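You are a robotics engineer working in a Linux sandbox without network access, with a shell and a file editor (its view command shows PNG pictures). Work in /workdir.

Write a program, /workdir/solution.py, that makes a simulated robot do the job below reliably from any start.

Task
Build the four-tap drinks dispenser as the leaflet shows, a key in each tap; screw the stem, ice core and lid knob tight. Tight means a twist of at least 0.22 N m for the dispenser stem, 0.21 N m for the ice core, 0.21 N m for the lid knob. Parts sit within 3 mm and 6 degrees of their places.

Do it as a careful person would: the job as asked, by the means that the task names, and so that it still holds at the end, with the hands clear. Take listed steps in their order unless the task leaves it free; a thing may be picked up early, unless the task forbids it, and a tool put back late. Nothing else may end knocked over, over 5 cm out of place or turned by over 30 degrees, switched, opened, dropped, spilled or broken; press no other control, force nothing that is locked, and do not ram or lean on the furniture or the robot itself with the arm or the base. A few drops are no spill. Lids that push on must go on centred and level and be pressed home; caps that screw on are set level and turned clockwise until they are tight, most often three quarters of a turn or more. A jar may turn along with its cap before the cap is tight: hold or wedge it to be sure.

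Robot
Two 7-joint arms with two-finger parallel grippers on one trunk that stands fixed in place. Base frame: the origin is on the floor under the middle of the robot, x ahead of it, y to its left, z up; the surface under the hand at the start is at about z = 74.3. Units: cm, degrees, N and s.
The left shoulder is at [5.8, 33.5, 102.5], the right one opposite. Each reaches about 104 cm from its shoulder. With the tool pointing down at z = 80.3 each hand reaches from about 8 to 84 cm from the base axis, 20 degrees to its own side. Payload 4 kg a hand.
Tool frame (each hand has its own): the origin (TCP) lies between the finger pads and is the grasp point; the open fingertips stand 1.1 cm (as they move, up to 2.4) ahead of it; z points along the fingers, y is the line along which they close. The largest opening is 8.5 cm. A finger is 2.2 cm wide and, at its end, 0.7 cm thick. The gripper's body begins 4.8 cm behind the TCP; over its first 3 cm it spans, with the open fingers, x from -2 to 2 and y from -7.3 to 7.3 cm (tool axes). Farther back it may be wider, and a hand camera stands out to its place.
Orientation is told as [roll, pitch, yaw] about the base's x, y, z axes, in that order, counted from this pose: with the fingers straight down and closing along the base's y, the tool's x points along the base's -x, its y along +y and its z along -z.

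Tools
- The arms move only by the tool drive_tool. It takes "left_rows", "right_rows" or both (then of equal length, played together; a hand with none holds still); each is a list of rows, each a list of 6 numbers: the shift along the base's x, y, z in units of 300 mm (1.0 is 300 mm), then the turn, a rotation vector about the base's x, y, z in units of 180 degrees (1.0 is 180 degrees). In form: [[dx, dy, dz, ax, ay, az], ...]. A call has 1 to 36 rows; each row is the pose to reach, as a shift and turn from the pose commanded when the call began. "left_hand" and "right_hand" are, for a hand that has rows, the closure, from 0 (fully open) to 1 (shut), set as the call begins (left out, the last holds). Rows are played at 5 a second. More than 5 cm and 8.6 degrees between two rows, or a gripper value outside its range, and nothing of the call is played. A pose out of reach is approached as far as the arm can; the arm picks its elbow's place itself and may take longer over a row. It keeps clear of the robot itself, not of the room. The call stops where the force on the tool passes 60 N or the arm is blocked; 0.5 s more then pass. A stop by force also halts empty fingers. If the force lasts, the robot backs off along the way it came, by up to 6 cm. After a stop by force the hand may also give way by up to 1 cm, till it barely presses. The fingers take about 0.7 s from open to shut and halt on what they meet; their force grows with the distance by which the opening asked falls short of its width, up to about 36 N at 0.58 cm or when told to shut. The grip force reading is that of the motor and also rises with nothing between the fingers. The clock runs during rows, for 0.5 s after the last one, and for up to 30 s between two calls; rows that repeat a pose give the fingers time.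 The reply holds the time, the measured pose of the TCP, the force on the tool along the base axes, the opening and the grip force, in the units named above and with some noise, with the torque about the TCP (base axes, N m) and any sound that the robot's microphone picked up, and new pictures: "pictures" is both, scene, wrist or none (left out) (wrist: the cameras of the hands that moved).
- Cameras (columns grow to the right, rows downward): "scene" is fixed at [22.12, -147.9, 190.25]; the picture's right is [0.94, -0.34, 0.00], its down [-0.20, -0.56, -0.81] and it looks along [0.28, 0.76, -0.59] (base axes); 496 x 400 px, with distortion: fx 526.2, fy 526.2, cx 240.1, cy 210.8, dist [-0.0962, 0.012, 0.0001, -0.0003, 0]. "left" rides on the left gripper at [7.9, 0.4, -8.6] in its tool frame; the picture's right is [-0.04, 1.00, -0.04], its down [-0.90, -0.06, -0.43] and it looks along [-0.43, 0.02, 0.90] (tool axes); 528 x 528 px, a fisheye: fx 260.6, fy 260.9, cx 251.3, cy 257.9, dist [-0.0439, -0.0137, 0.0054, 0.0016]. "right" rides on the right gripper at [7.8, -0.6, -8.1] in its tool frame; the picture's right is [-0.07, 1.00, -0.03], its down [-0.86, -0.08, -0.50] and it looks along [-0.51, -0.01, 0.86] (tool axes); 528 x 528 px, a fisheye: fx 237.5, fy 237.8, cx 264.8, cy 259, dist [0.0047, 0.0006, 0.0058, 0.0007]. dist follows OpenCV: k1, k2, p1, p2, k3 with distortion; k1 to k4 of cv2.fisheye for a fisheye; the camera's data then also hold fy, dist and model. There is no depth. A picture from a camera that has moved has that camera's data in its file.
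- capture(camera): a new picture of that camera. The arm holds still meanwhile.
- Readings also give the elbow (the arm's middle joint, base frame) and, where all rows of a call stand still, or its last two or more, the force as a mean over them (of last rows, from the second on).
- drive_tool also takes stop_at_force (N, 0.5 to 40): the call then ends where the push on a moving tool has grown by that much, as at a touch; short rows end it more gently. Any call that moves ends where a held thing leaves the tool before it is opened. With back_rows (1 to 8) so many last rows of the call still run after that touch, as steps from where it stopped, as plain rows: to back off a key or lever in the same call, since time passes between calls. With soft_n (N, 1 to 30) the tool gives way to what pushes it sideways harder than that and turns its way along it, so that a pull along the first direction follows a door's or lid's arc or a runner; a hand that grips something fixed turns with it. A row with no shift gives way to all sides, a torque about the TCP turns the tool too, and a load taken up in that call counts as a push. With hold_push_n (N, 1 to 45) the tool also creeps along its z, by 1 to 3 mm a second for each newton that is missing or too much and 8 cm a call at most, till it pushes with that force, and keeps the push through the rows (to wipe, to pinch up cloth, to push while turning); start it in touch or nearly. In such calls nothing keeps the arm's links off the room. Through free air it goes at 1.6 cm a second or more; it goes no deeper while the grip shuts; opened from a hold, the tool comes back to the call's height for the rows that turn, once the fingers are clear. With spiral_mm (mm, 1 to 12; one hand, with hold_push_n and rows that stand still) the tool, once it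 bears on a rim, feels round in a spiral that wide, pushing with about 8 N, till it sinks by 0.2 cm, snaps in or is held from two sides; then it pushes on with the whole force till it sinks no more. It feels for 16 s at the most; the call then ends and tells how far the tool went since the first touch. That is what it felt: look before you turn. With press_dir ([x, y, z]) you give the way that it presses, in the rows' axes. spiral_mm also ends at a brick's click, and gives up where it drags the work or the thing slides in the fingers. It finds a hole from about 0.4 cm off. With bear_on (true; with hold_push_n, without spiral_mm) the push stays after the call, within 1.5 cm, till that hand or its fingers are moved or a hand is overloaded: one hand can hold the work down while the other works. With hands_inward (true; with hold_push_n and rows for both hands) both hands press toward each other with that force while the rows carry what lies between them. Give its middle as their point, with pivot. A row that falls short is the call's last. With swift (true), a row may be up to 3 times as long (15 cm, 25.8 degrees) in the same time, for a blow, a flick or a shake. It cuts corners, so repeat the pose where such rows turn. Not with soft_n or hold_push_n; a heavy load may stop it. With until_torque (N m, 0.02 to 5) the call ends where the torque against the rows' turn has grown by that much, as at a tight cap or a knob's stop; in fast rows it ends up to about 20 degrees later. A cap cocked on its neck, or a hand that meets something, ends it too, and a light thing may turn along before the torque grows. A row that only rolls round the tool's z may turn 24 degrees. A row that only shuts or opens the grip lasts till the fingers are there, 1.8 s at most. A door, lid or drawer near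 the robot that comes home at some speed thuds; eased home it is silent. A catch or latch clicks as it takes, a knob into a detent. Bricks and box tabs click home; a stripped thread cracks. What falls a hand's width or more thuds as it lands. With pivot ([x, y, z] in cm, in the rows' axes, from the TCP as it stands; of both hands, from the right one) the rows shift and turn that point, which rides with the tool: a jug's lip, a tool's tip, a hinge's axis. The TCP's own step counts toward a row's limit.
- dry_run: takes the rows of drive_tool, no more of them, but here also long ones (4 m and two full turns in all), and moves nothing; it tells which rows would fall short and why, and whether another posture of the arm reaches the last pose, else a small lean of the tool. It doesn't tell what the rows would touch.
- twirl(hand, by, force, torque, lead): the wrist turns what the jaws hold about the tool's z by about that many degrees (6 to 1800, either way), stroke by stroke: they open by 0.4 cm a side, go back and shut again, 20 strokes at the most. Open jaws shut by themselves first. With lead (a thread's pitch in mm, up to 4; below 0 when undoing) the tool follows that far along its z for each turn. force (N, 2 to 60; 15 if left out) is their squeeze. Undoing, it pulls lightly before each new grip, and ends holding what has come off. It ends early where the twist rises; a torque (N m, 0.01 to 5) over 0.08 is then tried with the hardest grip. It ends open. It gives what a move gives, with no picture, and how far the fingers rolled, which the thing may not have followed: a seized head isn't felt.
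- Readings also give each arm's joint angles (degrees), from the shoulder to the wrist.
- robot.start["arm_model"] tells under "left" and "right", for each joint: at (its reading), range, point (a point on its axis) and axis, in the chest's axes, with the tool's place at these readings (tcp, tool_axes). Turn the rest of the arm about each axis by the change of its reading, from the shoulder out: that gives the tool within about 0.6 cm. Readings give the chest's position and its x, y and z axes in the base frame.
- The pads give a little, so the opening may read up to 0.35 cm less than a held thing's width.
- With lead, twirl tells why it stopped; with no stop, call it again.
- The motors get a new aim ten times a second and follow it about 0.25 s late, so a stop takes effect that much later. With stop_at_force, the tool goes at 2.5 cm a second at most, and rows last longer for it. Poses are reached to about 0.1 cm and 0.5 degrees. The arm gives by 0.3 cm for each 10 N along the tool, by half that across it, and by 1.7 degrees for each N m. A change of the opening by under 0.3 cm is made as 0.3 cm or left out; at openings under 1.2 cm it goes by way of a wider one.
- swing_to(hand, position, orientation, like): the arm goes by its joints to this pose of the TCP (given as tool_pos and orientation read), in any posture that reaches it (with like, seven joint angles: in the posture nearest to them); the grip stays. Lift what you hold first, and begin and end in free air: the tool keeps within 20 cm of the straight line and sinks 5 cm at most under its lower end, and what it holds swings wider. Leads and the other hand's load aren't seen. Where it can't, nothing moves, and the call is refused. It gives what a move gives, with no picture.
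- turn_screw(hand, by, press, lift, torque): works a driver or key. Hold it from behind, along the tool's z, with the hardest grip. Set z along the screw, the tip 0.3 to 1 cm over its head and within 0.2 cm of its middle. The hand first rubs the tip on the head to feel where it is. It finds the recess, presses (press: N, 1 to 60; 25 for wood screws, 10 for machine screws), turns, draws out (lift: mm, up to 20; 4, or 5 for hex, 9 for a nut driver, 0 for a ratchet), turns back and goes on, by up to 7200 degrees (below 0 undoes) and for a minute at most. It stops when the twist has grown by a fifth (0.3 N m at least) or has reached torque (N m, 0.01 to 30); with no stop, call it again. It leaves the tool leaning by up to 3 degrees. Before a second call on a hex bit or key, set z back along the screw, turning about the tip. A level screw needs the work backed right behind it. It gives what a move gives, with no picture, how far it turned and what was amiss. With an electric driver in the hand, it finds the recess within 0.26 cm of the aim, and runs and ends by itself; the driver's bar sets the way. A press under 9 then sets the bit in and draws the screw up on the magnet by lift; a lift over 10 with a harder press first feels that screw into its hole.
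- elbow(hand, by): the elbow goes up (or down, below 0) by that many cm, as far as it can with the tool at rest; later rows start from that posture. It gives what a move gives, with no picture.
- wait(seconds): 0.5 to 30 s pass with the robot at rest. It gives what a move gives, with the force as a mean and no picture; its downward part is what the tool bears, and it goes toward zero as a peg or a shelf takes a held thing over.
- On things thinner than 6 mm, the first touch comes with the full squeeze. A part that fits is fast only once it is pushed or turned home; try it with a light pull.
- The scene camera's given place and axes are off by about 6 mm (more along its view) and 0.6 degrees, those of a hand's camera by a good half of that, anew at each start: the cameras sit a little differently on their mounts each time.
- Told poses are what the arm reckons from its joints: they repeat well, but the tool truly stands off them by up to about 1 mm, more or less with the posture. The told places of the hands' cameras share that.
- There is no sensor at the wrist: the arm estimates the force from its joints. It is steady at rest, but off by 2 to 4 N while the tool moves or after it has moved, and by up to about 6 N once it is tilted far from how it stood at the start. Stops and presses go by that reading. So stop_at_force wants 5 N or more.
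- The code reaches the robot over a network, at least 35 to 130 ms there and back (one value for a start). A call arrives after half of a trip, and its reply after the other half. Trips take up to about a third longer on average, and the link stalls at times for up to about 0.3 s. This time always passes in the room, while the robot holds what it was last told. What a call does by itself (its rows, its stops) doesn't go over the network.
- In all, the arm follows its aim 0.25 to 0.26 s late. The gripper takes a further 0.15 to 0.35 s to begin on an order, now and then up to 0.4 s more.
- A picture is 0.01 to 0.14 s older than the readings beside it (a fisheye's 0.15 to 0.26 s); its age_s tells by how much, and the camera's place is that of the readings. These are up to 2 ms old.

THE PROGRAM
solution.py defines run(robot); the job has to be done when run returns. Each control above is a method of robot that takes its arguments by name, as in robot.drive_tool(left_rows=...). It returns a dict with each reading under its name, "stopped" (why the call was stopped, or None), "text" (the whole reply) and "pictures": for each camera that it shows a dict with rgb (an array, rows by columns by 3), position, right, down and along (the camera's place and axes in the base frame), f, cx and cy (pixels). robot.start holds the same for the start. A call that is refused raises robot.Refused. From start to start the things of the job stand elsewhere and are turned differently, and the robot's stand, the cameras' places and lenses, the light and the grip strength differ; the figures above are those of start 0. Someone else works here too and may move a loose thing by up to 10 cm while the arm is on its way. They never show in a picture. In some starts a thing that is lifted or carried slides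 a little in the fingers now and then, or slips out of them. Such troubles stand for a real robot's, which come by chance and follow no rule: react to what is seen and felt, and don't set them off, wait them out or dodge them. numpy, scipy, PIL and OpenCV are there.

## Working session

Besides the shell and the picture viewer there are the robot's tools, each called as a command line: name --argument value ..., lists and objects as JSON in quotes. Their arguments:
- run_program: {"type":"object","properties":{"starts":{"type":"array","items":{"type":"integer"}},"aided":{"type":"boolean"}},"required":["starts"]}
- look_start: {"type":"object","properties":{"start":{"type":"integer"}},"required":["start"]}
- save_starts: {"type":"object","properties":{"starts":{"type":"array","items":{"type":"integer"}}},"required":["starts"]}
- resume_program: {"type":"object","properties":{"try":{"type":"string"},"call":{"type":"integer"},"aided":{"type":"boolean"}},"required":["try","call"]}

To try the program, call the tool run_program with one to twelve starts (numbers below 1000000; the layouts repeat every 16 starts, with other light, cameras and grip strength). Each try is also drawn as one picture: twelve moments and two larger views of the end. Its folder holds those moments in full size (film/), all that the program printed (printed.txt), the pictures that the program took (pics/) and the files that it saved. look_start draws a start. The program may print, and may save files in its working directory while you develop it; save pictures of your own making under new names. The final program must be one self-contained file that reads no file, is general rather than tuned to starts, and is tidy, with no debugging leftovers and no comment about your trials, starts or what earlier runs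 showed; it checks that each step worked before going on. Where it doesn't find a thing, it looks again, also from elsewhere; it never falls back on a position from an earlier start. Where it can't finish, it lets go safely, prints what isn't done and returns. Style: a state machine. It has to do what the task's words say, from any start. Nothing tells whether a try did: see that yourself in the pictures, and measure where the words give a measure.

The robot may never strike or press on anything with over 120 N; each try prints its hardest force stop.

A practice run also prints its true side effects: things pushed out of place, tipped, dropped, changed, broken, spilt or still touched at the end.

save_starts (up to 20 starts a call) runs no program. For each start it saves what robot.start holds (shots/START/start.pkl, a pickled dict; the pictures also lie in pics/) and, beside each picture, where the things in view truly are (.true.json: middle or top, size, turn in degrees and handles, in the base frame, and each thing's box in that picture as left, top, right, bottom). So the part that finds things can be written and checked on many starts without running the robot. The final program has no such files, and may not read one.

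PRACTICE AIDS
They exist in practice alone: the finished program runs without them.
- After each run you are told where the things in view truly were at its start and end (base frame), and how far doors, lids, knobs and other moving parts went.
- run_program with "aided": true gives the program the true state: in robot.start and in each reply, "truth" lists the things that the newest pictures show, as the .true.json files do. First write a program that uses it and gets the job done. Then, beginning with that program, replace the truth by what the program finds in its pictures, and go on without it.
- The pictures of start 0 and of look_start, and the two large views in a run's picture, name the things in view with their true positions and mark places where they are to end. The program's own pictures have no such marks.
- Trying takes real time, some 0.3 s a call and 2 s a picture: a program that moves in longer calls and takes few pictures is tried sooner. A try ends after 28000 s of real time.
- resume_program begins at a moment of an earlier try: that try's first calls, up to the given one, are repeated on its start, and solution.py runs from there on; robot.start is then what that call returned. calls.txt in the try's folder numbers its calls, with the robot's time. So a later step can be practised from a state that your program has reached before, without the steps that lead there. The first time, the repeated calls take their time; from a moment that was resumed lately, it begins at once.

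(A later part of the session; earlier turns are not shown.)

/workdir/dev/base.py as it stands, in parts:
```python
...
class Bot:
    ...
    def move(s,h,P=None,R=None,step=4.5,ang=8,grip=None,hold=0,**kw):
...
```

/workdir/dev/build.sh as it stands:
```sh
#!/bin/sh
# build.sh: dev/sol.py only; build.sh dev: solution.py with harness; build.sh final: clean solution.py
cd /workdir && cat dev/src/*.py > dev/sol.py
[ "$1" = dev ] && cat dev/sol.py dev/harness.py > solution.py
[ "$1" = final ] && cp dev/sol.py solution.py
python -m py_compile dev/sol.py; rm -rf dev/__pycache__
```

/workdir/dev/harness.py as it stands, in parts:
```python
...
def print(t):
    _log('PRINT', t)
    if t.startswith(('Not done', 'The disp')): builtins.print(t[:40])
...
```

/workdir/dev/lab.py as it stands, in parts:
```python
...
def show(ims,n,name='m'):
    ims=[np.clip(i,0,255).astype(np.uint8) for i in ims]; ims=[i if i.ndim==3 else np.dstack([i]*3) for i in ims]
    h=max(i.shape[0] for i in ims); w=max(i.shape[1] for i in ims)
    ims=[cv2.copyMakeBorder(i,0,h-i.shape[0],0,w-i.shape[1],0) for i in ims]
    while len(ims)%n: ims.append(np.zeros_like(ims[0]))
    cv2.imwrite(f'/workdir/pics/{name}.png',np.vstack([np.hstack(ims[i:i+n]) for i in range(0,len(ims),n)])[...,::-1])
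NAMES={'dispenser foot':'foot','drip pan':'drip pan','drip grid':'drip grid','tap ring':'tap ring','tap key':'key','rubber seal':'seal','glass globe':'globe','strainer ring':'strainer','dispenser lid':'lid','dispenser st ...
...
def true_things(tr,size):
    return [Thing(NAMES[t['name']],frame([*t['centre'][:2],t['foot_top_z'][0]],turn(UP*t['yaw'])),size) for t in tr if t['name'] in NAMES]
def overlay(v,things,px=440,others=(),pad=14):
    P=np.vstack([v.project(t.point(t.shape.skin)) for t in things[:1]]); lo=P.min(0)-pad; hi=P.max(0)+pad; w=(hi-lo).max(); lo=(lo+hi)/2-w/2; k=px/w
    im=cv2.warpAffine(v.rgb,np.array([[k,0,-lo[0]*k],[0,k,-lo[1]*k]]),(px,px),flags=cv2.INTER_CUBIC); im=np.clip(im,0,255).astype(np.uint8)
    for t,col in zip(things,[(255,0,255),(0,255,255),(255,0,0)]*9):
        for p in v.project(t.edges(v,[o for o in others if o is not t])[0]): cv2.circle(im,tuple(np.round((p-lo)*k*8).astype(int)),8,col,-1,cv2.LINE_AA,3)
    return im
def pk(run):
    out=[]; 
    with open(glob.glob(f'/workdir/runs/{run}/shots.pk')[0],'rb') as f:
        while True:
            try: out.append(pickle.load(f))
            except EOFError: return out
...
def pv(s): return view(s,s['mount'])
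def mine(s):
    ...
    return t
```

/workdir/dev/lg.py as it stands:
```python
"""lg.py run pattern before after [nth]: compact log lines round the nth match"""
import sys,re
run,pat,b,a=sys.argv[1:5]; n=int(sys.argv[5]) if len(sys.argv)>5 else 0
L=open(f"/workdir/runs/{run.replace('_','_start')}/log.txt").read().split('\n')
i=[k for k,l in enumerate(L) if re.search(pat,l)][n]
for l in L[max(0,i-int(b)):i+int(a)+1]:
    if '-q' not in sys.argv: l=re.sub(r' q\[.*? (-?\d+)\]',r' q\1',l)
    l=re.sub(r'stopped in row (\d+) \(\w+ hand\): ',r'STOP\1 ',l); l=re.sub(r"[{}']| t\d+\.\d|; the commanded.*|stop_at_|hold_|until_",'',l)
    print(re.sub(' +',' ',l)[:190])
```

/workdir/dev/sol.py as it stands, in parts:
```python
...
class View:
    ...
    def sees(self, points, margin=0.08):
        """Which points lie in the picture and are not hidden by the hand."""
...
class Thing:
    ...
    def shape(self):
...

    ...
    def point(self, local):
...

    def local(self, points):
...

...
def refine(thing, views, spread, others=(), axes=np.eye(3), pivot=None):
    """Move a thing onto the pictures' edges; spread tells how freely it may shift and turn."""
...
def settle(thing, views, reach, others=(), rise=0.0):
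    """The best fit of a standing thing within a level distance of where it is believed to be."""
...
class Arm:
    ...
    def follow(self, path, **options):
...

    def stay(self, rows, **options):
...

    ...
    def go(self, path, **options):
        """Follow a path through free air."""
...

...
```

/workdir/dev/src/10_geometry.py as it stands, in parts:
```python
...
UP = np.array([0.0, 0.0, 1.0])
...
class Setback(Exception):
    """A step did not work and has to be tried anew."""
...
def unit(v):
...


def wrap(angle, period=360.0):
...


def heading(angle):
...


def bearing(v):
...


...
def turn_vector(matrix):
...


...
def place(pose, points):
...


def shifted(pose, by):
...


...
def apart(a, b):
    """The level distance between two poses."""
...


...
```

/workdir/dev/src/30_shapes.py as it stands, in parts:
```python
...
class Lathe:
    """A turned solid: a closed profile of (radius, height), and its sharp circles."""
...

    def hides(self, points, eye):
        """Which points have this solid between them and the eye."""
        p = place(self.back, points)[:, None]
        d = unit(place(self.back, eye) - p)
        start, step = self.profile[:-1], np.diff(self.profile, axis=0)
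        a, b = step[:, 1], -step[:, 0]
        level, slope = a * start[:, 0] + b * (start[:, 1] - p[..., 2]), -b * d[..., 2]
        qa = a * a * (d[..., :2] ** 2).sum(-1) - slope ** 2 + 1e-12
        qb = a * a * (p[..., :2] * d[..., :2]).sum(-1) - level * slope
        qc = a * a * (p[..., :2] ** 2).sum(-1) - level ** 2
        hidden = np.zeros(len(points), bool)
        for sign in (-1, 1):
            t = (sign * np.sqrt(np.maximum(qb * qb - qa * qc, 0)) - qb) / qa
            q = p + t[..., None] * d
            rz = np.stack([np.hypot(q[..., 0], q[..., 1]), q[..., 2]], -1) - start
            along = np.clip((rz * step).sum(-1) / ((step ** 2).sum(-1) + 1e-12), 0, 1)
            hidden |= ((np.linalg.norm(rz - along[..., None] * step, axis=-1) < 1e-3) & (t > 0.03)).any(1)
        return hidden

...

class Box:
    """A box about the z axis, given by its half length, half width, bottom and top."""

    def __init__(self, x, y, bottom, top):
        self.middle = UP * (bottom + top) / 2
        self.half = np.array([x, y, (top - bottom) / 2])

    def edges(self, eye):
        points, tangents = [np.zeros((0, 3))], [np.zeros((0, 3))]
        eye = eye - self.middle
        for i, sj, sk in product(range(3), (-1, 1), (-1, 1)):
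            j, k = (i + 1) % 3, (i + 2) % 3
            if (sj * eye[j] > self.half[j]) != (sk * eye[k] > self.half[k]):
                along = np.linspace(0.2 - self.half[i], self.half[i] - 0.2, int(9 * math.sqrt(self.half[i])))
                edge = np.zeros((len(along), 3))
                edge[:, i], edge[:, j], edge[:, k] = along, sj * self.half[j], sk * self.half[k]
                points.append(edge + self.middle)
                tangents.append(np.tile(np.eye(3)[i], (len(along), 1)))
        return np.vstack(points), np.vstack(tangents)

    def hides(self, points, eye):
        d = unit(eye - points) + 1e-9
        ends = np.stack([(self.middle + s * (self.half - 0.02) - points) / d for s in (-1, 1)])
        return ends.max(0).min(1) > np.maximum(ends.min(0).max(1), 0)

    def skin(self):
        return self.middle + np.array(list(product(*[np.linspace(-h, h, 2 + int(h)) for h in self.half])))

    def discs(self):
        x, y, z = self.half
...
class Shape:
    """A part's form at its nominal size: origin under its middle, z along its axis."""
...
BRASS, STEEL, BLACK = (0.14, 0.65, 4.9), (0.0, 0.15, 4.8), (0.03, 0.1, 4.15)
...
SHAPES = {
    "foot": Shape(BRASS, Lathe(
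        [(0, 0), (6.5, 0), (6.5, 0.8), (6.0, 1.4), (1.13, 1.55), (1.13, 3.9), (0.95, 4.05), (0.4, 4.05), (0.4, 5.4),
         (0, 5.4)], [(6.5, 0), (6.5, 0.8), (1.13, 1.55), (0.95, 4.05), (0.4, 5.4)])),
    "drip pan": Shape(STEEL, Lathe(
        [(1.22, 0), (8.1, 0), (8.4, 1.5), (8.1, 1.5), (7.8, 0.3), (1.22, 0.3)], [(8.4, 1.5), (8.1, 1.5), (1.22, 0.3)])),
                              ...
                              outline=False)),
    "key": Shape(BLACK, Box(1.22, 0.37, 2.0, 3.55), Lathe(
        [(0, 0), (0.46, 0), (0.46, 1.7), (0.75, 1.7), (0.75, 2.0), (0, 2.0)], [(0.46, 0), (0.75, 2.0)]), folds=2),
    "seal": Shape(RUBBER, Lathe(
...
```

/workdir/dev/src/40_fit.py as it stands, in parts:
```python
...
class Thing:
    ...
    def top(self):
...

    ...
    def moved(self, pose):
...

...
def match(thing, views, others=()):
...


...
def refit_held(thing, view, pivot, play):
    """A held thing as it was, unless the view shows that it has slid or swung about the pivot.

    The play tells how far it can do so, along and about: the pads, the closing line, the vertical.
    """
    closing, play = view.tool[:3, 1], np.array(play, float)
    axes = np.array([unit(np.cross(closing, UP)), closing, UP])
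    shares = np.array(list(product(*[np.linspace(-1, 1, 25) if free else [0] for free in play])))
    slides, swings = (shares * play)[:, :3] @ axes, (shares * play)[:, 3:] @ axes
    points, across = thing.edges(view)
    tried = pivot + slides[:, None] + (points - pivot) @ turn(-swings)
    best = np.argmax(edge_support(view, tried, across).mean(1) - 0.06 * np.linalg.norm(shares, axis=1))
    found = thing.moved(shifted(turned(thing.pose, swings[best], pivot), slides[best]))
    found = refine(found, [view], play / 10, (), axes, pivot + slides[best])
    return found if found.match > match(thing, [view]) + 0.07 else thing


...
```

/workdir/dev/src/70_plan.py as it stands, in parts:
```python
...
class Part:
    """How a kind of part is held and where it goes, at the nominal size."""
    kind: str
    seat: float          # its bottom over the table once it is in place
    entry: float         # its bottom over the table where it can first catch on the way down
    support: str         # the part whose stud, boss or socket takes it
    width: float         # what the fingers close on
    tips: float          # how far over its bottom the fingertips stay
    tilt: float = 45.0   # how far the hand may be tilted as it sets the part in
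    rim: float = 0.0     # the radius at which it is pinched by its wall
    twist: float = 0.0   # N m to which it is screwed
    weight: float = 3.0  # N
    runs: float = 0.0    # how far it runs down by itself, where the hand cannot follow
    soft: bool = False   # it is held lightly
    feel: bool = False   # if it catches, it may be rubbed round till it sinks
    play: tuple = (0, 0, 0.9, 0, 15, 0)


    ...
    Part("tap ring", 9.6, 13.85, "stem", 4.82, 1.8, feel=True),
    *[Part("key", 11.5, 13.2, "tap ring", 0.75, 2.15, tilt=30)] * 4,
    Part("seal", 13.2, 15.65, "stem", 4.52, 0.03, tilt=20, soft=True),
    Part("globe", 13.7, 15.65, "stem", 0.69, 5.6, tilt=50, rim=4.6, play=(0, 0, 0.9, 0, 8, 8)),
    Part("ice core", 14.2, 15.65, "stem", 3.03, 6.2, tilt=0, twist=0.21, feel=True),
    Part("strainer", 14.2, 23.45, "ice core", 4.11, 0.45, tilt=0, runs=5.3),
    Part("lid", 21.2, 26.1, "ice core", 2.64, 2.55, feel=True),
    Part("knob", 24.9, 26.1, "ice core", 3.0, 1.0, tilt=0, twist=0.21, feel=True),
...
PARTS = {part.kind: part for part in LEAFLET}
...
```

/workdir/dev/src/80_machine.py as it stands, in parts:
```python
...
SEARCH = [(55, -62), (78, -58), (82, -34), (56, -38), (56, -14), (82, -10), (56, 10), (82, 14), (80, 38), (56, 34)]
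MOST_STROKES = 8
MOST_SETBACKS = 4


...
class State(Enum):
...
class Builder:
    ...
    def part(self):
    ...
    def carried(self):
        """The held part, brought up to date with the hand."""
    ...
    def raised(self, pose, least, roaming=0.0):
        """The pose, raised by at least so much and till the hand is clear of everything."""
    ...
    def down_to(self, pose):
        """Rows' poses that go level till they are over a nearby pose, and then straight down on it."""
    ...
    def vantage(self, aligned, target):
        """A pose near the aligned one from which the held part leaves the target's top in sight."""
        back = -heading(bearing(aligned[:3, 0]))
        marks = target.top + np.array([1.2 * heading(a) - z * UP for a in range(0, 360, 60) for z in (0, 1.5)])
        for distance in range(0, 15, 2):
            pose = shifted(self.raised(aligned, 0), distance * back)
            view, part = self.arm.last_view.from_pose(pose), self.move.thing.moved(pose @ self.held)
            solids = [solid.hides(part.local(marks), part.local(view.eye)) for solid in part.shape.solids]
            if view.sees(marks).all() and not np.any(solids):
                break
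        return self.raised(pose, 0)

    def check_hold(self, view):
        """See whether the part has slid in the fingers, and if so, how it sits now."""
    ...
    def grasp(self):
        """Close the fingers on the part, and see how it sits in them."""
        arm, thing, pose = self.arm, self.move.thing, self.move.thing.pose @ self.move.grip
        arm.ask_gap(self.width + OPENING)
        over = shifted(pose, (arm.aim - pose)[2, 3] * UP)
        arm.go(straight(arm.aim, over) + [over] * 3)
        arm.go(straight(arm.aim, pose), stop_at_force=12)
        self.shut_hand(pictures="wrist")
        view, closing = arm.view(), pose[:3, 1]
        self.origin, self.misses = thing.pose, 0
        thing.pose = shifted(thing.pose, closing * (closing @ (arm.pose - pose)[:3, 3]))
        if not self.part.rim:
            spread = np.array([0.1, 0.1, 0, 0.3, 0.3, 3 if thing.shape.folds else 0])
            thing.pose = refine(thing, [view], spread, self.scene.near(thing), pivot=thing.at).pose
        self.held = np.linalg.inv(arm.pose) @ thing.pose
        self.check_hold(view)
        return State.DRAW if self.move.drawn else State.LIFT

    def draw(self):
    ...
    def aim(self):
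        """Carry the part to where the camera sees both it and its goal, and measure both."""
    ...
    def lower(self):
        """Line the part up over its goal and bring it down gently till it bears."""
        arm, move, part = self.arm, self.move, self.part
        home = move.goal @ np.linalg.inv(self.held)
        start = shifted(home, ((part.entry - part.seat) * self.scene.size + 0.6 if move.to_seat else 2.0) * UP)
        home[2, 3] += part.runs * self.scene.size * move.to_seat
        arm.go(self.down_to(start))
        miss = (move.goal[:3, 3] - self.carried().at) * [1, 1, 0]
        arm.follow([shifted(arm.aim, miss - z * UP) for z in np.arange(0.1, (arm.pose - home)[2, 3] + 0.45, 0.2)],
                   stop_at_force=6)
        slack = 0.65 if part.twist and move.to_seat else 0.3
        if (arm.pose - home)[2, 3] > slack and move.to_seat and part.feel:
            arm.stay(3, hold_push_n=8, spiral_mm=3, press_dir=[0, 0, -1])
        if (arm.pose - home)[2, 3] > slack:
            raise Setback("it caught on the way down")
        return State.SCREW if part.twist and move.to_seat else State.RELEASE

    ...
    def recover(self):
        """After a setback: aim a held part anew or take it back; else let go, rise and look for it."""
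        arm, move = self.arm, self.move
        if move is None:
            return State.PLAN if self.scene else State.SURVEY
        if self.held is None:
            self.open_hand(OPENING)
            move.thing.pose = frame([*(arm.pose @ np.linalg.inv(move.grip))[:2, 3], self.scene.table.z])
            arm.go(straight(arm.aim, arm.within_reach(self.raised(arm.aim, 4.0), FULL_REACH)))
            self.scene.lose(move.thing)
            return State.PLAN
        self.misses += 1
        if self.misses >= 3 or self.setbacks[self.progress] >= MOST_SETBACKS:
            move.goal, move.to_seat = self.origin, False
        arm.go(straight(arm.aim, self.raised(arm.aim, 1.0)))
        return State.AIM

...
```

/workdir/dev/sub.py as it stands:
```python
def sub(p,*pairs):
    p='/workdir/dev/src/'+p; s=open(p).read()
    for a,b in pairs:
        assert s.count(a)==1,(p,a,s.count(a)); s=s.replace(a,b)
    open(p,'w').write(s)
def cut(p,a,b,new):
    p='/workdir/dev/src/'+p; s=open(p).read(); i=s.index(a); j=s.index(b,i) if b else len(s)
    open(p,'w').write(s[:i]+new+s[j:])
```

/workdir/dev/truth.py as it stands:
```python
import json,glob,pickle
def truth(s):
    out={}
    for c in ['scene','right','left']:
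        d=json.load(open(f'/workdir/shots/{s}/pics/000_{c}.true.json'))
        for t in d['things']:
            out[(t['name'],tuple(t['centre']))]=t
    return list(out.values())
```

View /workdir/pics/m.png

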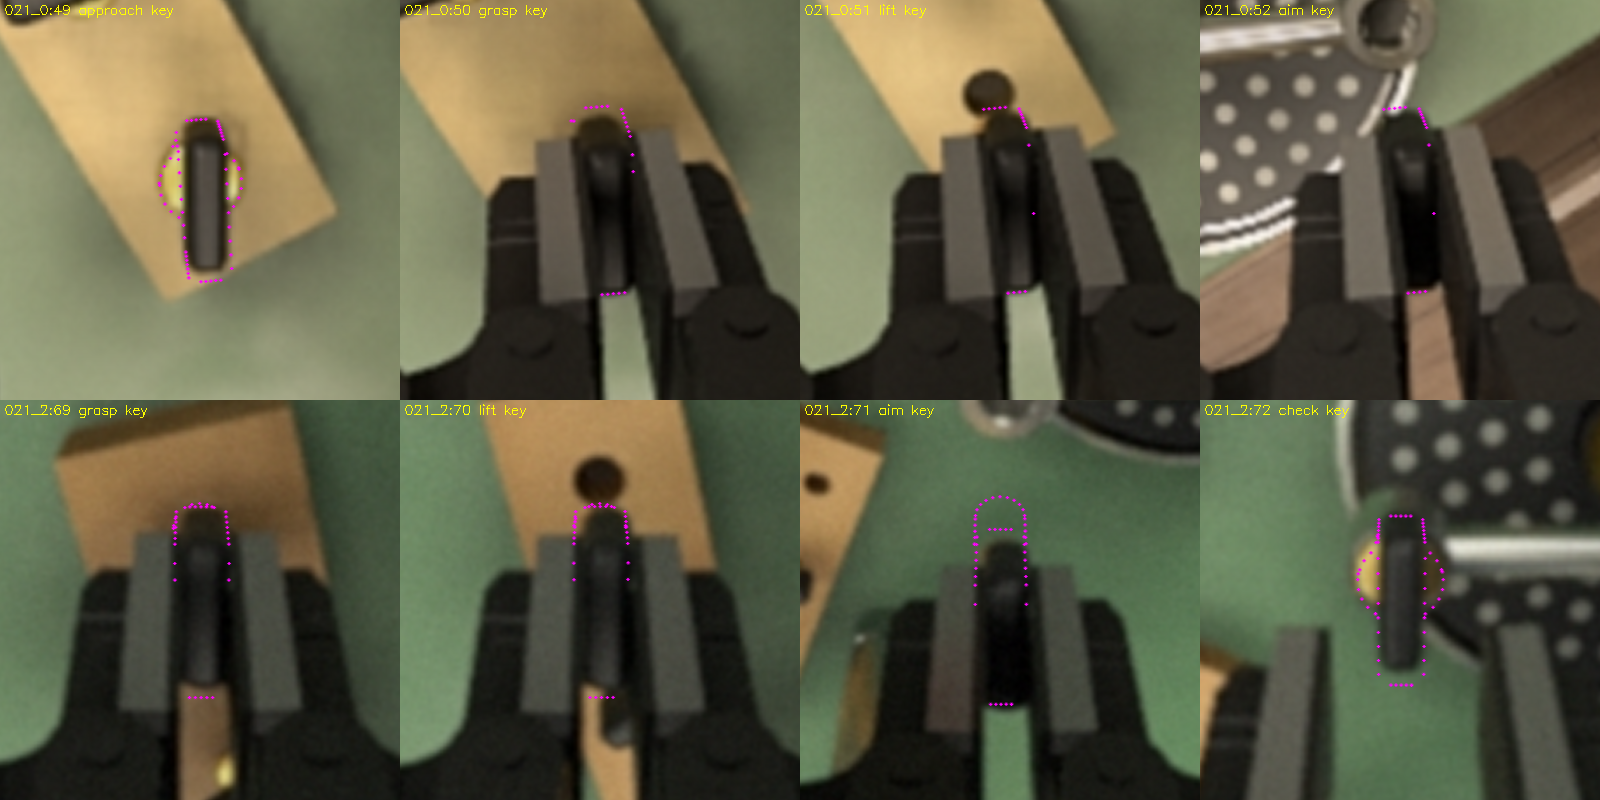

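```bash
cd /workdir/dev; cat > t_key.py <<'E'
from lab import *
ims=[]; C=[]
for run in ('021_start2','021_start0','021_start1','021_start3'):
    S=pk(run)
    for n,s in enumerate(S):
        if not s['truth'] or s['state']=='survey': continue
        v=None
        for t,tr in zip(true_things(s['truth'],s['size']),[t for t in s['truth'] if t['name'] in NAMES]):
            if t.kind!='key' or tr['tilt']>1: continue
            e=np.array(s['picture']['position']); d=np.linalg.norm(e-t.middle)
            if d>18: continue
            v=v or pv(s)
            if v.sees(t.point(t.shape.skin)).mean()<0.99: continue
            side=abs(unit(t.local(e))[1])
            C.append((side/d,run,n,t,v))
C.sort(key=lambda c:-c[0])
seen=set()
for c in C:
    if (c[1],c[2]) in seen: continue
    seen.add((c[1],c[2])); print(c[:3], c[3].local(c[4].eye)); ims.append(overlay(c[4],[c[3]],400,pad=8))
    if len(ims)==8: break
show(ims,4)
print([t for t in S[45]['truth'] if 'key' in t['name']])
E
python t_key.py
```

```text
(np.float64(0.03753541390552246), '021_start2', 63) [ 4.34 -8.46 12.81]
(np.float64(0.03674025811392811), '021_start2', 48) [  1.13 -10.25  14.2 ]
(np.float64(0.03478268680402116), '021_start2', 54) [ -7.09 -10.17  12.8 ]
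(np.float64(0.027249661940552637), '021_start2', 60) [ 5.3  -8.93 16.21]
(np.float64(0.02689882853200291), '021_start2', 64) [ 4.31 -8.46 16.35]
(np.float64(0.026759990581070977), '021_start2', 55) [ 4.26 -8.47 16.43]
(np.float64(0.02613938311571519), '021_start2', 53) [ 4.19 -8.71 16.87]
(np.float64(0.025847634422196588), '021_start2', 62) [ 4.32 -8.58 16.87]
[{'name': 'tap key', 'centre': [56.3, -37.2, 79.4], 'size': [2.4, 1.5, 3.5], 'yaw': 68.0, 'tilt': 0, 'foot_top_z': [77.7, 81.2]}, {'name': 'tap key', 'centre': [55.7, -41.3, 75.9], 'size': [2.4, 1.5, 3.5], 'yaw': -26.0, 'tilt': 0, 'foot_top_z': [74.1, 77.7]}, {'name': 'tap key', 'centre': [55.2, -45.5, 75.9], 'size': [2.4, 1.5, 3.5], 'yaw': 173.0, 'tilt': 0, 'foot_top_z': [74.1, 77.7]}, {'name': 'tap key', 'centre': [54.6, -49.6, 75.9], 'size': [2.4, 1.5, 3.5], 'yaw': 24.0, 'tilt': 0, 'foot_top_z': [74.1, 77.7]}, {'name': 'key block', 'centre': [55.4, -43.4, 74.6], 'size': [16.7, 3.7, 1.7], 'yaw': -98.0, 'tilt': 0, 'foot_top_z': [73.8, 75.4]}]
```

View /workdir/pics/m.png

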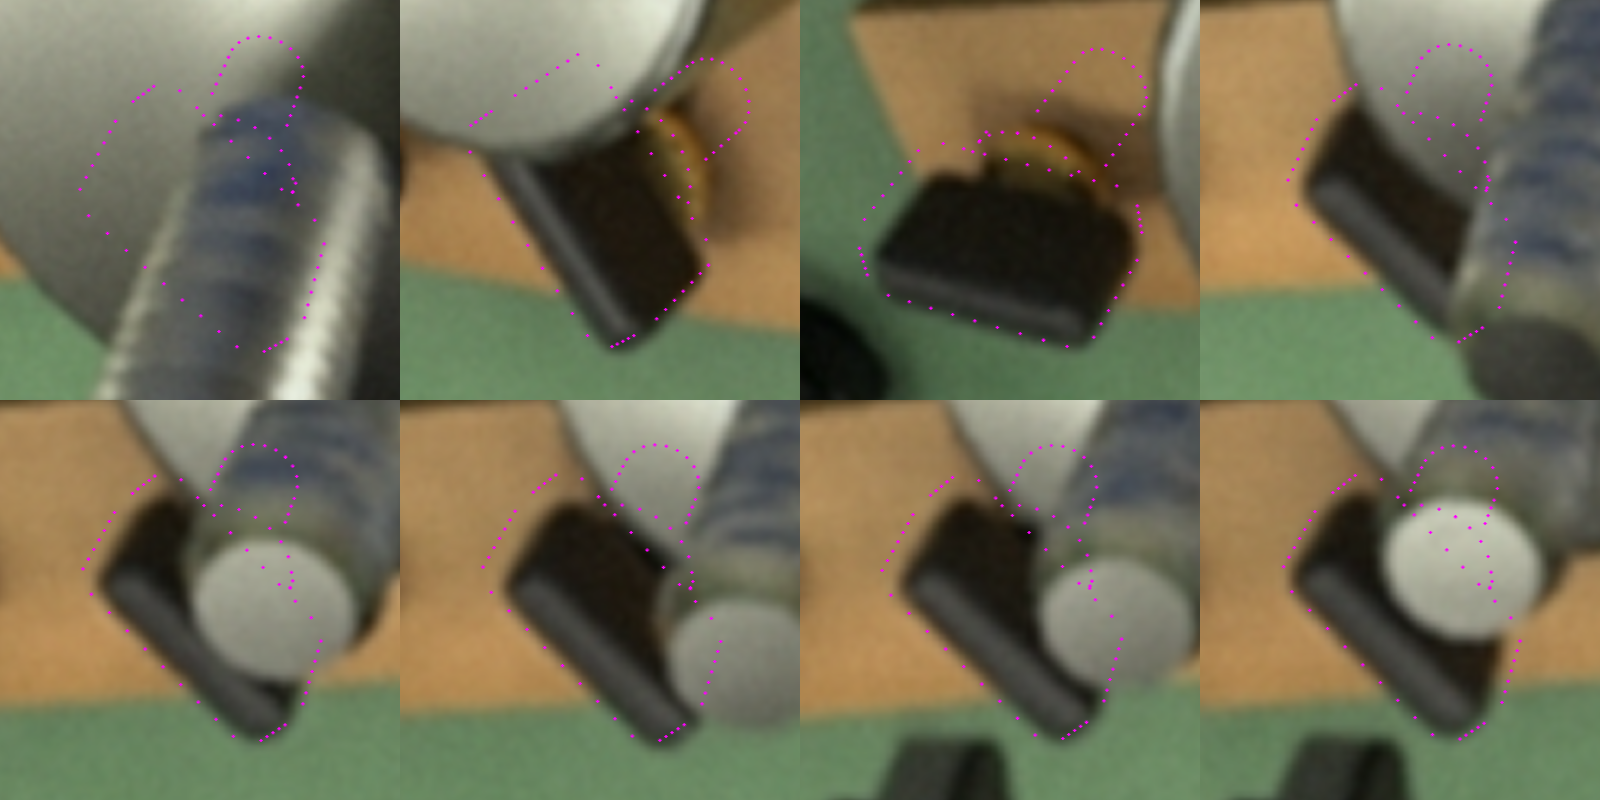

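```bash
cd /workdir/dev; python - <<'E'
from sub import *
cut('30_shapes.py','class Box:','    def hides(self, points, eye):\n        d = unit(eye - points) + 1e-9','''class Box:
    """A box about the z axis, given by its half length, half width, bottom, top and the radius of its edges."""

    def __init__(self, x, y, bottom, top, rounding=0.0):
        self.middle = UP * (bottom + top) / 2
        self.half, self.rounding = np.array([x, y, (top - bottom) / 2]), rounding

    def edges(self, eye):
        points, tangents = [np.zeros((0, 3))], [np.zeros((0, 3))]
        eye, core, axes = eye - self.middle, self.half - self.rounding, np.eye(3)
        for i, sj, sk in product(range(3), (-1, 1), (-1, 1)):
            j, k = (i + 1) % 3, (i + 2) % 3
            if (sj * eye[j] > self.half[j]) != (sk * eye[k] > self.half[k]):
                along = np.linspace(0.2 - self.half[i], self.half[i] - 0.2, int(9 * math.sqrt(self.half[i])))
                outward = sj * axes[j] + sk * axes[k]
                normal = unit(np.cross(axes[i], eye - outward * core))
                middle = self.middle + outward * core + self.rounding * normal * np.sign(normal @ outward)
                points.append(middle + np.outer(along, axes[i]))
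                tangents.append(np.tile(axes[i], (len(along), 1)))
        return np.vstack(points), np.vstack(tangents)

''')
sub('30_shapes.py',("(self.half - 0.02) - points","(self.half - self.rounding - 0.02) - points"),
("Box(1.22, 0.37, 2.0, 3.55)","Box(1.22, 0.37, 2.2, 3.55, 0.22)"))
E
./build.sh; cat > t_key.py <<'E'
from lab import *
C=[]
for run in ('021_start2','021_start0','021_start1','021_start3'):
    S=pk(run)
    for n,s in enumerate(S):
        if not s['truth'] or s['kind']!='key' or s['state'] not in('approach','check','lift'): continue
        v=pv(s); TT=true_things(s['truth'],s['size'])
        for t,tr in zip(TT,[t for t in s['truth'] if t['name'] in NAMES]):
            if t.kind!='key' or tr['tilt']>1: continue
            if np.linalg.norm(v.eye-t.middle)>22 or v.sees(t.point(t.shape.skin)).mean()<0.99: continue
            O=[o for o in TT if o is not t and apart(o.pose,t.pose)<9 and o.kind in('key block','tap ring')]
            f=settle(t,[v],0.3,O)
            if f.match>.4: C.append((f,v,O))
print(len(C)); C=C[::max(1,len(C)//36)]
def sc(p):
    SHAPES['key']=Shape(BLACK,Box(*p[:5]),Lathe([(0,0),(.46,0),(.46,p[6]),(p[5],p[6]),(p[5],p[7]),(0,p[7])],[(.46,0),(p[5],p[6])]))
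    return np.mean([refine(f,[v],np.array([.3,.3,0,0,0,3]),O).match for f,v,O in C])
p=[1.22,.37,2.2,3.55,.22,.75,1.7,2.0]; b=sc(p); print(b)
for it in range(2):
  for i,d in ((0,.04),(1,.03),(2,.1),(4,.05),(5,.04),(6,.1),(7,.1)):
    for sg in (1,-1):
        while True:
            q=list(p); q[i]=round(q[i]+sg*d,2); r=sc(q)
            if r>b+.002: p,b=q,r
            else: break
  print(p,b)
sc(p); show([overlay(v,[refine(f,[v],np.array([.3,.3,0,0,0,3]),O)],260,O,pad=8) for f,v,O in C[:36:3]],6)
E
python t_key.py
```

```text
46
0.6137982155536231
[1.22, 0.34, 2.1, 3.55, 0.22, 0.75, 1.9, 2.0] 0.6384394522563789
[1.22, 0.34, 2.1, 3.55, 0.22, 0.75, 1.9, 2.0] 0.6384394522563789
```

View /workdir/pics/m.png

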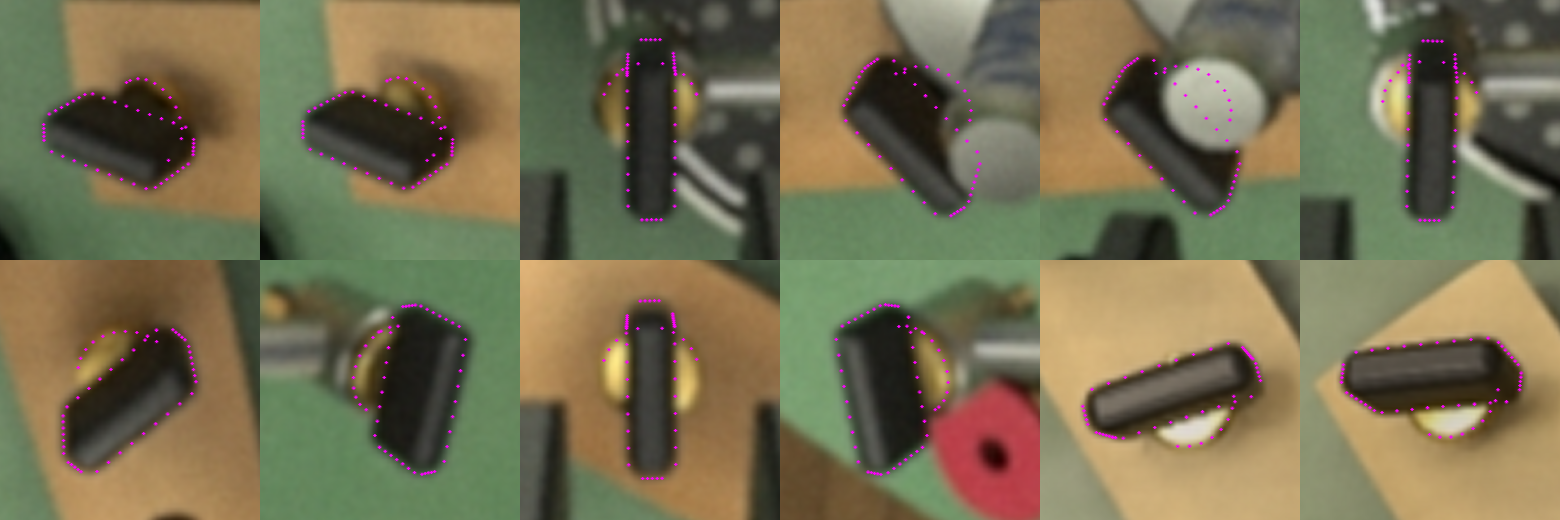

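```bash
cd /workdir/dev; cat > t_ky.py <<'E'
from lab import *
S=pk(sys.argv[1].replace('_','_start')); last=None
for n,s in enumerate(S):
    tr=s['truth'] or []
    r=[t for t in tr if t['name']=='tap ring']
    if not r or r[0]['centre'][2]<82: continue
    r=r[0]; K=[t for t in tr if t['name']=='tap key' and abs(t['centre'][2]-r['centre'][2]-1.85)<.5 and np.hypot(*(np.array(t['centre'])-r['centre'])[:2])<8]
    o=(r['yaw'],r['tilt'],sorted((round(bearing(np.array(t['centre'])-r['centre'])/10),int(wrap(t['yaw']-r['yaw'],90)),t['tilt']) for t in K))
    if o!=last: print(n,s['state'],s['kind'],o)
    last=o
E
python t_ky.py 021_2; python lg.py 021_2 'PLAN ice core' 0 50 | cut -c1-170
```

```text
44 aim tap ring (-75.0, 0, [])
51 check key (-76.0, 0, [(1, 1, 0)])
57 aim key (-77.0, 0, [(1, 0, 0)])
58 aim key (-79.0, 0, [(1, 1, 0)])
59 aim key (-79.0, 0, [(1, 0, 0)])
66 check key (-78.0, 0, [(1, 1, 0), (10, -2, 0)])
72 check key (-78.0, 0, [(-17, 1, 0), (1, -2, 0), (10, -3, 0)])
87 check key (-76.0, 0, [(-17, 1, 0), (-8, -2, 0), (1, -2, 0), (10, -3, 0)])
103 check ice core (-82.0, 0, [(-17, 2, 0), (-8, -1, 0), (1, -1, 0), (10, -2, 0)])
108 aim strainer (-82.0, 0, [(-17, 5, 0), (-8, -9, 0), (1, -1, 0), (10, 1, 0)])
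109 aim strainer (-82.0, 0, [(-17, 30, 0), (-8, -5, 0), (1, 8, 0), (10, 13, 0)])
110 aim strainer (-82.0, 0, [(-17, -25, 0), (-8, 6, 0), (1, 9, 0), (10, 9, 0)])
116 aim strainer (-82.0, 0, [(-17, -21, 0), (-8, 7, 0), (1, 4, 0), (10, 6, 0)])
PLAN ice core right [ 57. -48.71 74.04] -> seat [ 65.07 -27.86 87.96] tilt 0 cost 0.4
 c207 r 14 [57.02 -48.74 88.72] [-0.1 0.1 179.8] F[-4.3 0.6 2.3] T[-0.07 -0.49 -0.01] g6.54/0.1 q0 
 fit v[98] ice core m0.66 d[ 0.07 -0.11 0. ] err[-0.03 -0.12 -0.02] tilt 0
 c208 r 4 [57.09 -48.8 86.44] [-0.1 0.1 179.9] F[-1.1 0.1 -0.1] T[-0.01 -0.17 -0.07] g6.54/0.0 q-1 
 fit v[99] ice core m0.62 d[-0.09 0.03 0. ] err[-0.12 -0.09 -0.02] tilt 0
 c209 r 4 [57.0 -48.77 86.5] [0.2 -0.3 -179.8] F[-2.0 0.4 -0.1] T[-0.1 -0.23 -0.06] g4.83/0.1 q-1 
 c210 r 3 force: 12 [56.97 -48.74 82.44] [-0.1 0.0 -179.8] F[-2.7 2.1 -0.6] T[-0.39 -0.24 0.12] g4.83/0.1 q-2 
 c211 r 6 [56.96 -48.74 82.46] [-0.2 0.0 -179.8] F[-3.2 2.3 -0.3] T[-0.35 -0.3 0.14] g2.96/39.9 q-2 
 hold v100 ice core m0.57 err[-0.1 0.02 -0.02] tilt 0
 c212 r 4 [56.97 -48.81 86.03] [-0.1 0.1 -179.8] F[-2.2 0.5 -1.3] T[-0.03 -0.31 -0.16] g2.96/40.1 q0 
 hold v101 ice core m0.60 err[-0.09 -0.05 0.05] tilt 0
 c213 r 14 [65.08 -27.83 105.02] [0.0 -0.3 -164.8] F[-2.7 1.0 -1.2] T[-0.19 -0.22 -0.06] g2.96/39.5 q0 
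 hold v102 ice core m0.52 err[-0.09 -0.07 0.04] tilt 0
 fit v[102] stem m0.43 d[-0.07 -0.16 -0. ] err[-0.09 -0.02 0.02] tilt 0
 c214 r 6 [64.95 -28.01 98.42] [0.0 -0.3 -164.8] F[-4.2 -0.4 0.2] T[0.0 -0.51 -0.06] g2.96/40.0 q-3 
 c215 r 12 force: 6 [64.94 -28.01 96.79] [0.0 -0.3 -164.8] F[-1.8 0.2 -0.5] T[0.03 -0.04 -0.03] g2.96/39.6 q-4 STOP12 the force on the tool changed by as much as was aske
 c216 r 19 push_n: 5 [65.09 -27.89 96.74] [0.0 -0.2 54.9] F[-6.1 0.9 3.7] T[-0.19 -0.47 -0.03] g2.96/40.1 q-130 
 c217 r 4 [65.09 -27.89 96.74] [-0.1 -0.2 54.9] F[-3.5 0.6 -0.4] T[-0.15 -0.56 -0.04] g4.37/0.1 q-130 
 c218 r 1 [65.09 -28.04 96.48] [-0.1 -0.1 76.2] F[-2.4 0.5 -0.5] T[-0.05 -0.28 -0.12] g4.37/0.0 q-115 
 c219 r 13 [65.03 -27.99 96.65] [0.2 0.2 -25.4] F[-2.4 0.1 0.2] T[0.02 -0.33 -0.21] g4.37/0.0 q122 
 c220 r 1 [65.02 -27.99 96.79] [0.2 0.2 -25.6] F[-2.4 -0.1 0.0] T[0.1 -0.31 -0.15] g4.37/0.1 q122 
 c221 r 6 [65.02 -27.98 96.81] [-0.4 0.1 -25.7] F[-4.5 -0.6 -0.5] T[-0.2 -0.33 -0.11] g2.96/39.9 q122 
 c222 r 13 push_n: 5 torque: 0.3 [65.0 -27.97 96.68] [-0.2 0.1 64.5] F[-3.1 -1.1 4.9] T[-0.11 0.02 -0.01] g2.96/41.0 q-122 
 c223 r 4 [65.0 -27.97 96.68] [-0.2 0.1 64.5] F[-2.0 0.1 0.0] T[-0.05 -0.2 0.0] g4.37/0.0 q-122 
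 c224 r 1 [65.05 -27.92 96.37] [0.3 0.0 85.6] F[-1.6 -0.2 -0.6] T[0.11 -0.21 -0.06] g4.37/0.1 q-108 
 c225 r 13 [64.99 -28.04 96.61] [0.2 0.0 -23.0] F[-2.7 -0.6 -0.7] T[0.13 -0.35 0.03] g4.37/0.1 q123 
 c226 r 1 [64.99 -28.01 96.62] [0.1 0.0 -23.3] F[-2.6 -0.6 -0.6] T[0.14 -0.32 0.04] g4.37/0.1 q123 
 c227 r 6 [64.93 -27.94 96.72] [-0.2 0.1 -23.3] F[-1.8 -0.8 1.7] T[0.11 -0.28 -0.08] g2.96/39.6 q123 
 c228 r 13 push_n: 5 torque: 0.3 [64.98 -28.05 96.62] [-0.1 0.1 66.9] F[-4.6 -1.3 4.7] T[0.0 -0.15 -0.07] g2.96/40.1 q-122 
 c229 r 4 [64.98 -28.05 96.62] [-0.1 0.1 66.9] F[-2.3 0.3 -0.4] T[-0.02 -0.22 -0.1] g4.37/0.0 q-122 
 c230 r 1 [65.02 -27.92 96.3] [0.2 -0.1 88.1] F[-4.3 0.9 -1.4] T[-0.22 -0.6 0.0] g4.37/0.2 q-108 
 c231 r 13 [65.01 -27.94 96.59] [0.0 0.1 -21.3] F[-4.0 0.0 -0.8] T[-0.02 -0.56 -0.06] g4.37/0.0 q124 
 c232 r 1 [65.0 -27.94 96.59] [-0.1 0.1 -21.4] F[-3.4 0.4 -1.0] T[-0.03 -0.47 -0.06] g4.37/0.0 q124 
 c233 r 6 [65.0 -27.97 96.61] [-0.1 0.1 -21.5] F[-3.7 -0.6 -0.2] T[-0.06 -0.42 -0.07] g2.96/39.7 q124 
 c234 r 13 push_n: 5 torque: 0.3 [64.99 -28.0 96.51] [-0.1 0.0 68.6] F[-5.3 0.7 5.0] T[-0.24 -0.33 0.01] g2.96/39.5 q-122 
 c235 r 4 [64.99 -28.0 96.51] [-0.1 0.0 68.6] F[-3.5 1.4 -1.2] T[-0.24 -0.46 -0.01] g4.37/0.1 q-122 
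 c236 r 1 [65.02 -27.98 96.17] [-0.1 0.1 89.7] F[-3.3 1.3 -1.2] T[-0.08 -0.49 -0.09] g4.37/0.1 q-108 
 c237 r 13 [64.97 -27.96 96.41] [0.4 -0.2 -19.8] F[-1.0 0.6 1.4] T[0.0 -0.13 -0.01] g4.37/0.0 q124 
 c238 r 1 [65.01 -27.97 96.51] [-0.1 0.1 -20.0] F[-0.4 0.4 -0.3] T[0.18 -0.13 -0.08] g4.37/0.0 q124 
 c239 r 6 [65.01 -27.97 96.5] [-0.1 0.1 -20.0] F[-0.3 0.4 -0.1] T[0.17 -0.14 -0.07] g2.96/40.1 q124 
 c240 r 13 push_n: 5 torque: 0.3 [65.06 -27.96 96.47] [0.0 0.0 -164.3] F[-3.1 0.8 0.7] T[-0.03 -0.31 -0.36] g2.96/40.2 q-9 STOP8 the torque grew by the amount asked
 c241 r 4 [65.06 -27.96 96.47] [0.0 0.0 -174.8] F[-0.2 -0.2 0.8] T[0.05 0.03 0.44] g2.96/40.1 q-18 
 c242 r 4 [65.06 -27.96 96.47] [0.0 0.0 -175.9] F[-1.0 -1.0 -0.9] T[0.25 0.02 -0.05] g4.37/0.1 q-19 
 c243 r 4 [65.03 -27.93 100.48] [0.0 0.1 -175.9] F[-2.3 0.8 0.7] T[-0.1 -0.24 -0.12] g4.37/0.1 q-17 
 fit v[103] ice core m0.65 d[-0.01 -0.08 -0. ] err[-0.1 -0.09 -0. ] tilt 0
PLAN strainer right [ 57.86 -65.55 74.04] -> seat [ 65. -28.09 87.96] tilt 0 cost 0.2
 c244 r 19 [57.9 -65.58 80.68] [-0.1 -0.1 164.8] F[-2.9 0.8 0.2] T[0.06 -0.45 -0.03] g6.57/0.1 q-4 
 fit v[104] strainer m0.74 d[-0.09 -0.11 0. ] err[-0.13 -0.06 -0.02] tilt 0
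 c245 r 4 [57.74 -65.72 80.68] [-0.1 -0.1 164.8] F[-3.5 -0.7 -0.5] T[0.26 -0.48 -0.04] g5.89/0.0 q-3 
 c246 r 3 force: 12 [57.76 -65.69 76.72] [0.1 0.0 165.2] F[-2.9 -0.6 -1.0] T[0.02 -0.41 0.07] g5.89/0.1 q-5 
 c247 r 6 [57.81 -65.67 76.75] [0.1 0.0 165.2] F[-2.7 -0.1 -0.4] T[-0.03 -0.27 -0.01] g4.03/39.2 q-5 
```

```bash
cd /workdir/dev; python - <<'E'
from sub import *
sub('30_shapes.py',("Box(1.22, 0.37, 2.2, 3.55, 0.22)","Box(1.22, 0.35, 2.15, 3.55, 0.22)"),
("(0.46, 1.7), (0.75, 1.7), (0.75, 2.0), (0, 2.0)], [(0.46, 0), (0.75, 2.0)]","(0.46, 1.8), (0.75, 1.8), (0.75, 2.0), (0, 2.0)], [(0.46, 0), (0.75, 1.8)]"))
sub('40_fit.py',("""    slides, swings = (shares * play)""","""    shares = shares[shares[:, 2] < 0.2]
    slides, swings = (shares * play)"""),
("unless the view shows that it has slid or swung","unless the view shows that it has slid down or swung"))
sub('70_plan.py',("    play: tuple = (0, 0, 0.9, 0, 15, 0)\n","    slack: float = 0.85  # a touch nearer to its seat than this means that it has gone in\n    play: tuple = (0, 0, 1.3, 0, 15, 0)\n"),
('2.15, tilt=30)]','2.15, tilt=30, play=(0, 0, 1.1, 0, 0, 0))]'),
('play=(0, 0, 0.9, 0, 8, 8)','play=(0, 0, 1.3, 0, 8, 8)'),
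('14.2, 23.45,','14.2, 26.1,'),('2.64, 2.55, feel=True','2.64, 2.55, feel=True, slack=0.35'))
sub('80_machine.py',
("""        for distance in range(0, 15, 2):
            pose = shifted(self.raised(aligned, 0), distance * back)""","""        over = self.raised(aligned, target.top[2] + 1.0 - self.move.goal[2, 3])
        for distance in range(0, 15, 2):
            pose = shifted(over, distance * back)"""),
("""        self.held = np.linalg.inv(arm.pose) @ thing.pose
        self.check_hold(view)
""","""        self.held = np.linalg.inv(arm.pose) @ thing.pose
        if self.part.rim:
            self.check_hold(view)
"""),
("MOST_STROKES = 8\nMOST_SETBACKS = 4\n","PROBES = (0.0, 0.0, 0.17, -0.17, 0.34, -0.34)\nMOST_STROKES = 8\nMOST_SETBACKS = 14\n"),
("self.misses >= 3 or","self.misses >= len(PROBES) or"))
cut('80_machine.py',"        home = move.goal @ np.linalg.inv(self.held)\n        start","        return State.SCREW if",'''        probe = PROBES[self.misses % len(PROBES)] * heading(bearing(arm.aim[:3, 0]))
        home = shifted(move.goal, probe) @ np.linalg.inv(self.held)
        start = shifted(home, ((part.entry - part.seat) * self.scene.size + 0.6 if move.to_seat else 2.0) * UP)
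        home[2, 3] += part.runs * self.scene.size * move.to_seat
        arm.go(self.down_to(start))
        miss = (move.goal[:3, 3] + probe - self.carried().at) * [1, 1, 0]
        arm.follow([shifted(arm.aim, miss - z * UP) for z in np.arange(0.1, (arm.pose - home)[2, 3] + 0.65, 0.2)],
                   stop_at_force=6)
        if (arm.pose - home)[2, 3] > part.slack and move.to_seat and part.feel:
            arm.stay(3, hold_push_n=8, spiral_mm=3, press_dir=[0, 0, -1])
        if (arm.pose - home)[2, 3] > part.slack:
            raise Setback("it caught on the way down")
''')
sub('70_plan.py',('runs=5.3','runs=5.5'))
E
./build.sh dev; cat > t_key.py <<'E'
from lab import *
for run in ('021_start2','021_start0','021_start1','021_start3'):
    S=pk(run); held=None
    for n,s in enumerate(S):
        if not s['truth'] or s['kind']!='key': continue
        v=pv(s); TT=true_things(s['truth'],s['size']); me=mine(s)[0]
        t=min([t for t in TT if t.kind=='key'],key=lambda t:np.linalg.norm(t.middle-me.middle)); O=[o for o in TT if o.kind=='key block']
        R=np.array([heading(bearing(s['tool'][:3,0])),s['tool'][:3,1],UP])
        if s['state']=='approach': f=settle(me,[v],1.0,O); print(run,n,'app',round(f.match,2),R@(f.at-t.at),round(wrap(bearing(f.pose[:3,0])-bearing(t.pose[:3,0]),180),1))
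        if s['state']=='grasp':
            g=refine(f,[v],np.array([.1,.1,0,.3,.3,3]),O,pivot=f.at); print('   grasp',round(g.match,2),R@(f.at-t.at),R@(g.at-f.at),turn_vector(g.pose[:3,:3]@f.pose[:3,:3].T)); held=np.linalg.inv(s['tool'])@g.pose; k=0
        if s['state'] in('lift','aim') and k<3:
            k+=1; c=g.moved(s['tool']@held); r=refit_held(c,v,place(v.tool,1.7*UP),PARTS['key'].play); print('     ',s['state'],round(match(c,[v]),2),'' if r is c else (r.match,r.at-c.at))
E
python t_key.py
```

```text
021_start2 46 app 0.62 [-0.08  0.12  0.04] -0.1
021_start2 47 app 0.6 [-0.11  0.15  0.04] -0.2
   grasp 0.31 [-0.13  0.05  0.04] [ 0.03 -0.03  0.  ] [-0.02  0.02  0.83]
      lift 0.35 
      aim 0.51 
021_start2 52 app 0.54 [-0.07  0.13  0.04] -3.0
021_start2 53 app 0.39 [-0.14  0.11  0.04] -0.8
   grasp 0.05 [-0.18  0.01  0.04] [ 0.01  0.02 -0.  ] [ 0.01 -0.   -0.28]
      lift 0.5 
      aim 0.48 
      aim 0.5 
021_start2 61 app 0.55 [-0.08  0.03  0.04] -0.6
021_start2 62 app 0.58 [-0.09 -0.06  0.04] -0.2
   grasp 0.41 [-0.09 -0.06  0.04] [-0.05  0.03  0.  ] [ 0.02 -0.02 -1.05]
      lift 0.3 
      aim 0.32 
021_start2 67 app 0.65 [-0.14  0.02  0.04] 0.1
021_start2 68 app 0.64 [-0.1   0.04  0.04] 0.2
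   grasp 0.32 [-0.1   0.04  0.04] [-0.   -0.02  0.  ] [-0.01 -0.01  0.47]
      lift 0.22 
      aim 0.34 
021_start2 73 app 0.59 [-0.12 -0.01  0.04] 0.5
021_start2 74 app 0.63 [-0.1  -0.09  0.04] -1.0
   grasp 0.32 [-0.13  0.01  0.04] [0.05 0.01 0.  ] [-0.    0.01 -1.03]
      lift 0.36 
      aim 0.39 (0.47379661850949506, array([-0. , -0. , -0.1]))
      aim 0.4 
021_start2 82 app 0.59 [-0.07  0.06  0.04] -0.5
021_start2 83 app 0.62 [-0.05  0.05  0.04] -0.3
   grasp 0.34 [-0.05  0.05  0.04] [-0.02 -0.01  0.  ] [-0.   -0.01  2.21]
      lift 0.38 
      aim 0.43 
021_start0 48 app 0.63 [-0.12  0.09  0.03] -0.2
021_start0 49 app 0.71 [-0.07  0.09  0.03] -0.4
   grasp 0.24 [-0.07  0.09  0.03] [-0.   -0.02  0.  ] [-0.   -0.01  0.43]
      lift 0.06 (0.21276043549869592, array([-0.  ,  0.  ,  0.15]))
      aim 0.26 (0.340938463534628, array([0.  , 0.  , 0.14]))
      aim 0.3 
021_start1 42 app 0.65 [-0.03 -0.    0.07] -0.6
021_start1 43 app 0.71 [-0.03 -0.03  0.07] -0.0
   grasp 0.38 [-0.03 -0.03  0.07] [-0.01 -0.    0.  ] [0.01 0.   0.26]
      lift 0.31 
      aim 0.24 
      aim 0.2 
021_start3 42 app 0.63 [-0.03 -0.05  0.  ] -0.4
021_start3 43 app 0.67 [-0.06 -0.03  0.  ] -1.0
   grasp 0.22 [-0.06 -0.03  0.  ] [-0.01  0.02  0.  ] [ 0.   -0.   -0.06]
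      lift 0.13 (0.21768747944812666, array([-0.  , -0.  , -1.06]))
      aim 0.2 
      aim 0.23 
```

```bash
cd /workdir/dev; python - <<'E'
from sub import *
sub('70_plan.py',('tilt=30, play=(0, 0, 1.1, 0, 0, 0))]','tilt=30, slack=1.35, play=(0,) * 6)]'))
sub('80_machine.py',("self.scene.size + 0.6 if move.to_seat","self.scene.size + 1.0 if move.to_seat"),
("0.3, 0.3, 3 if thing.shape.folds else 0])","0.3, 0.3, 3 if thing.kind == \"tap ring\" else 0])"))
E
./build.sh dev
```

```text
(no output)
```

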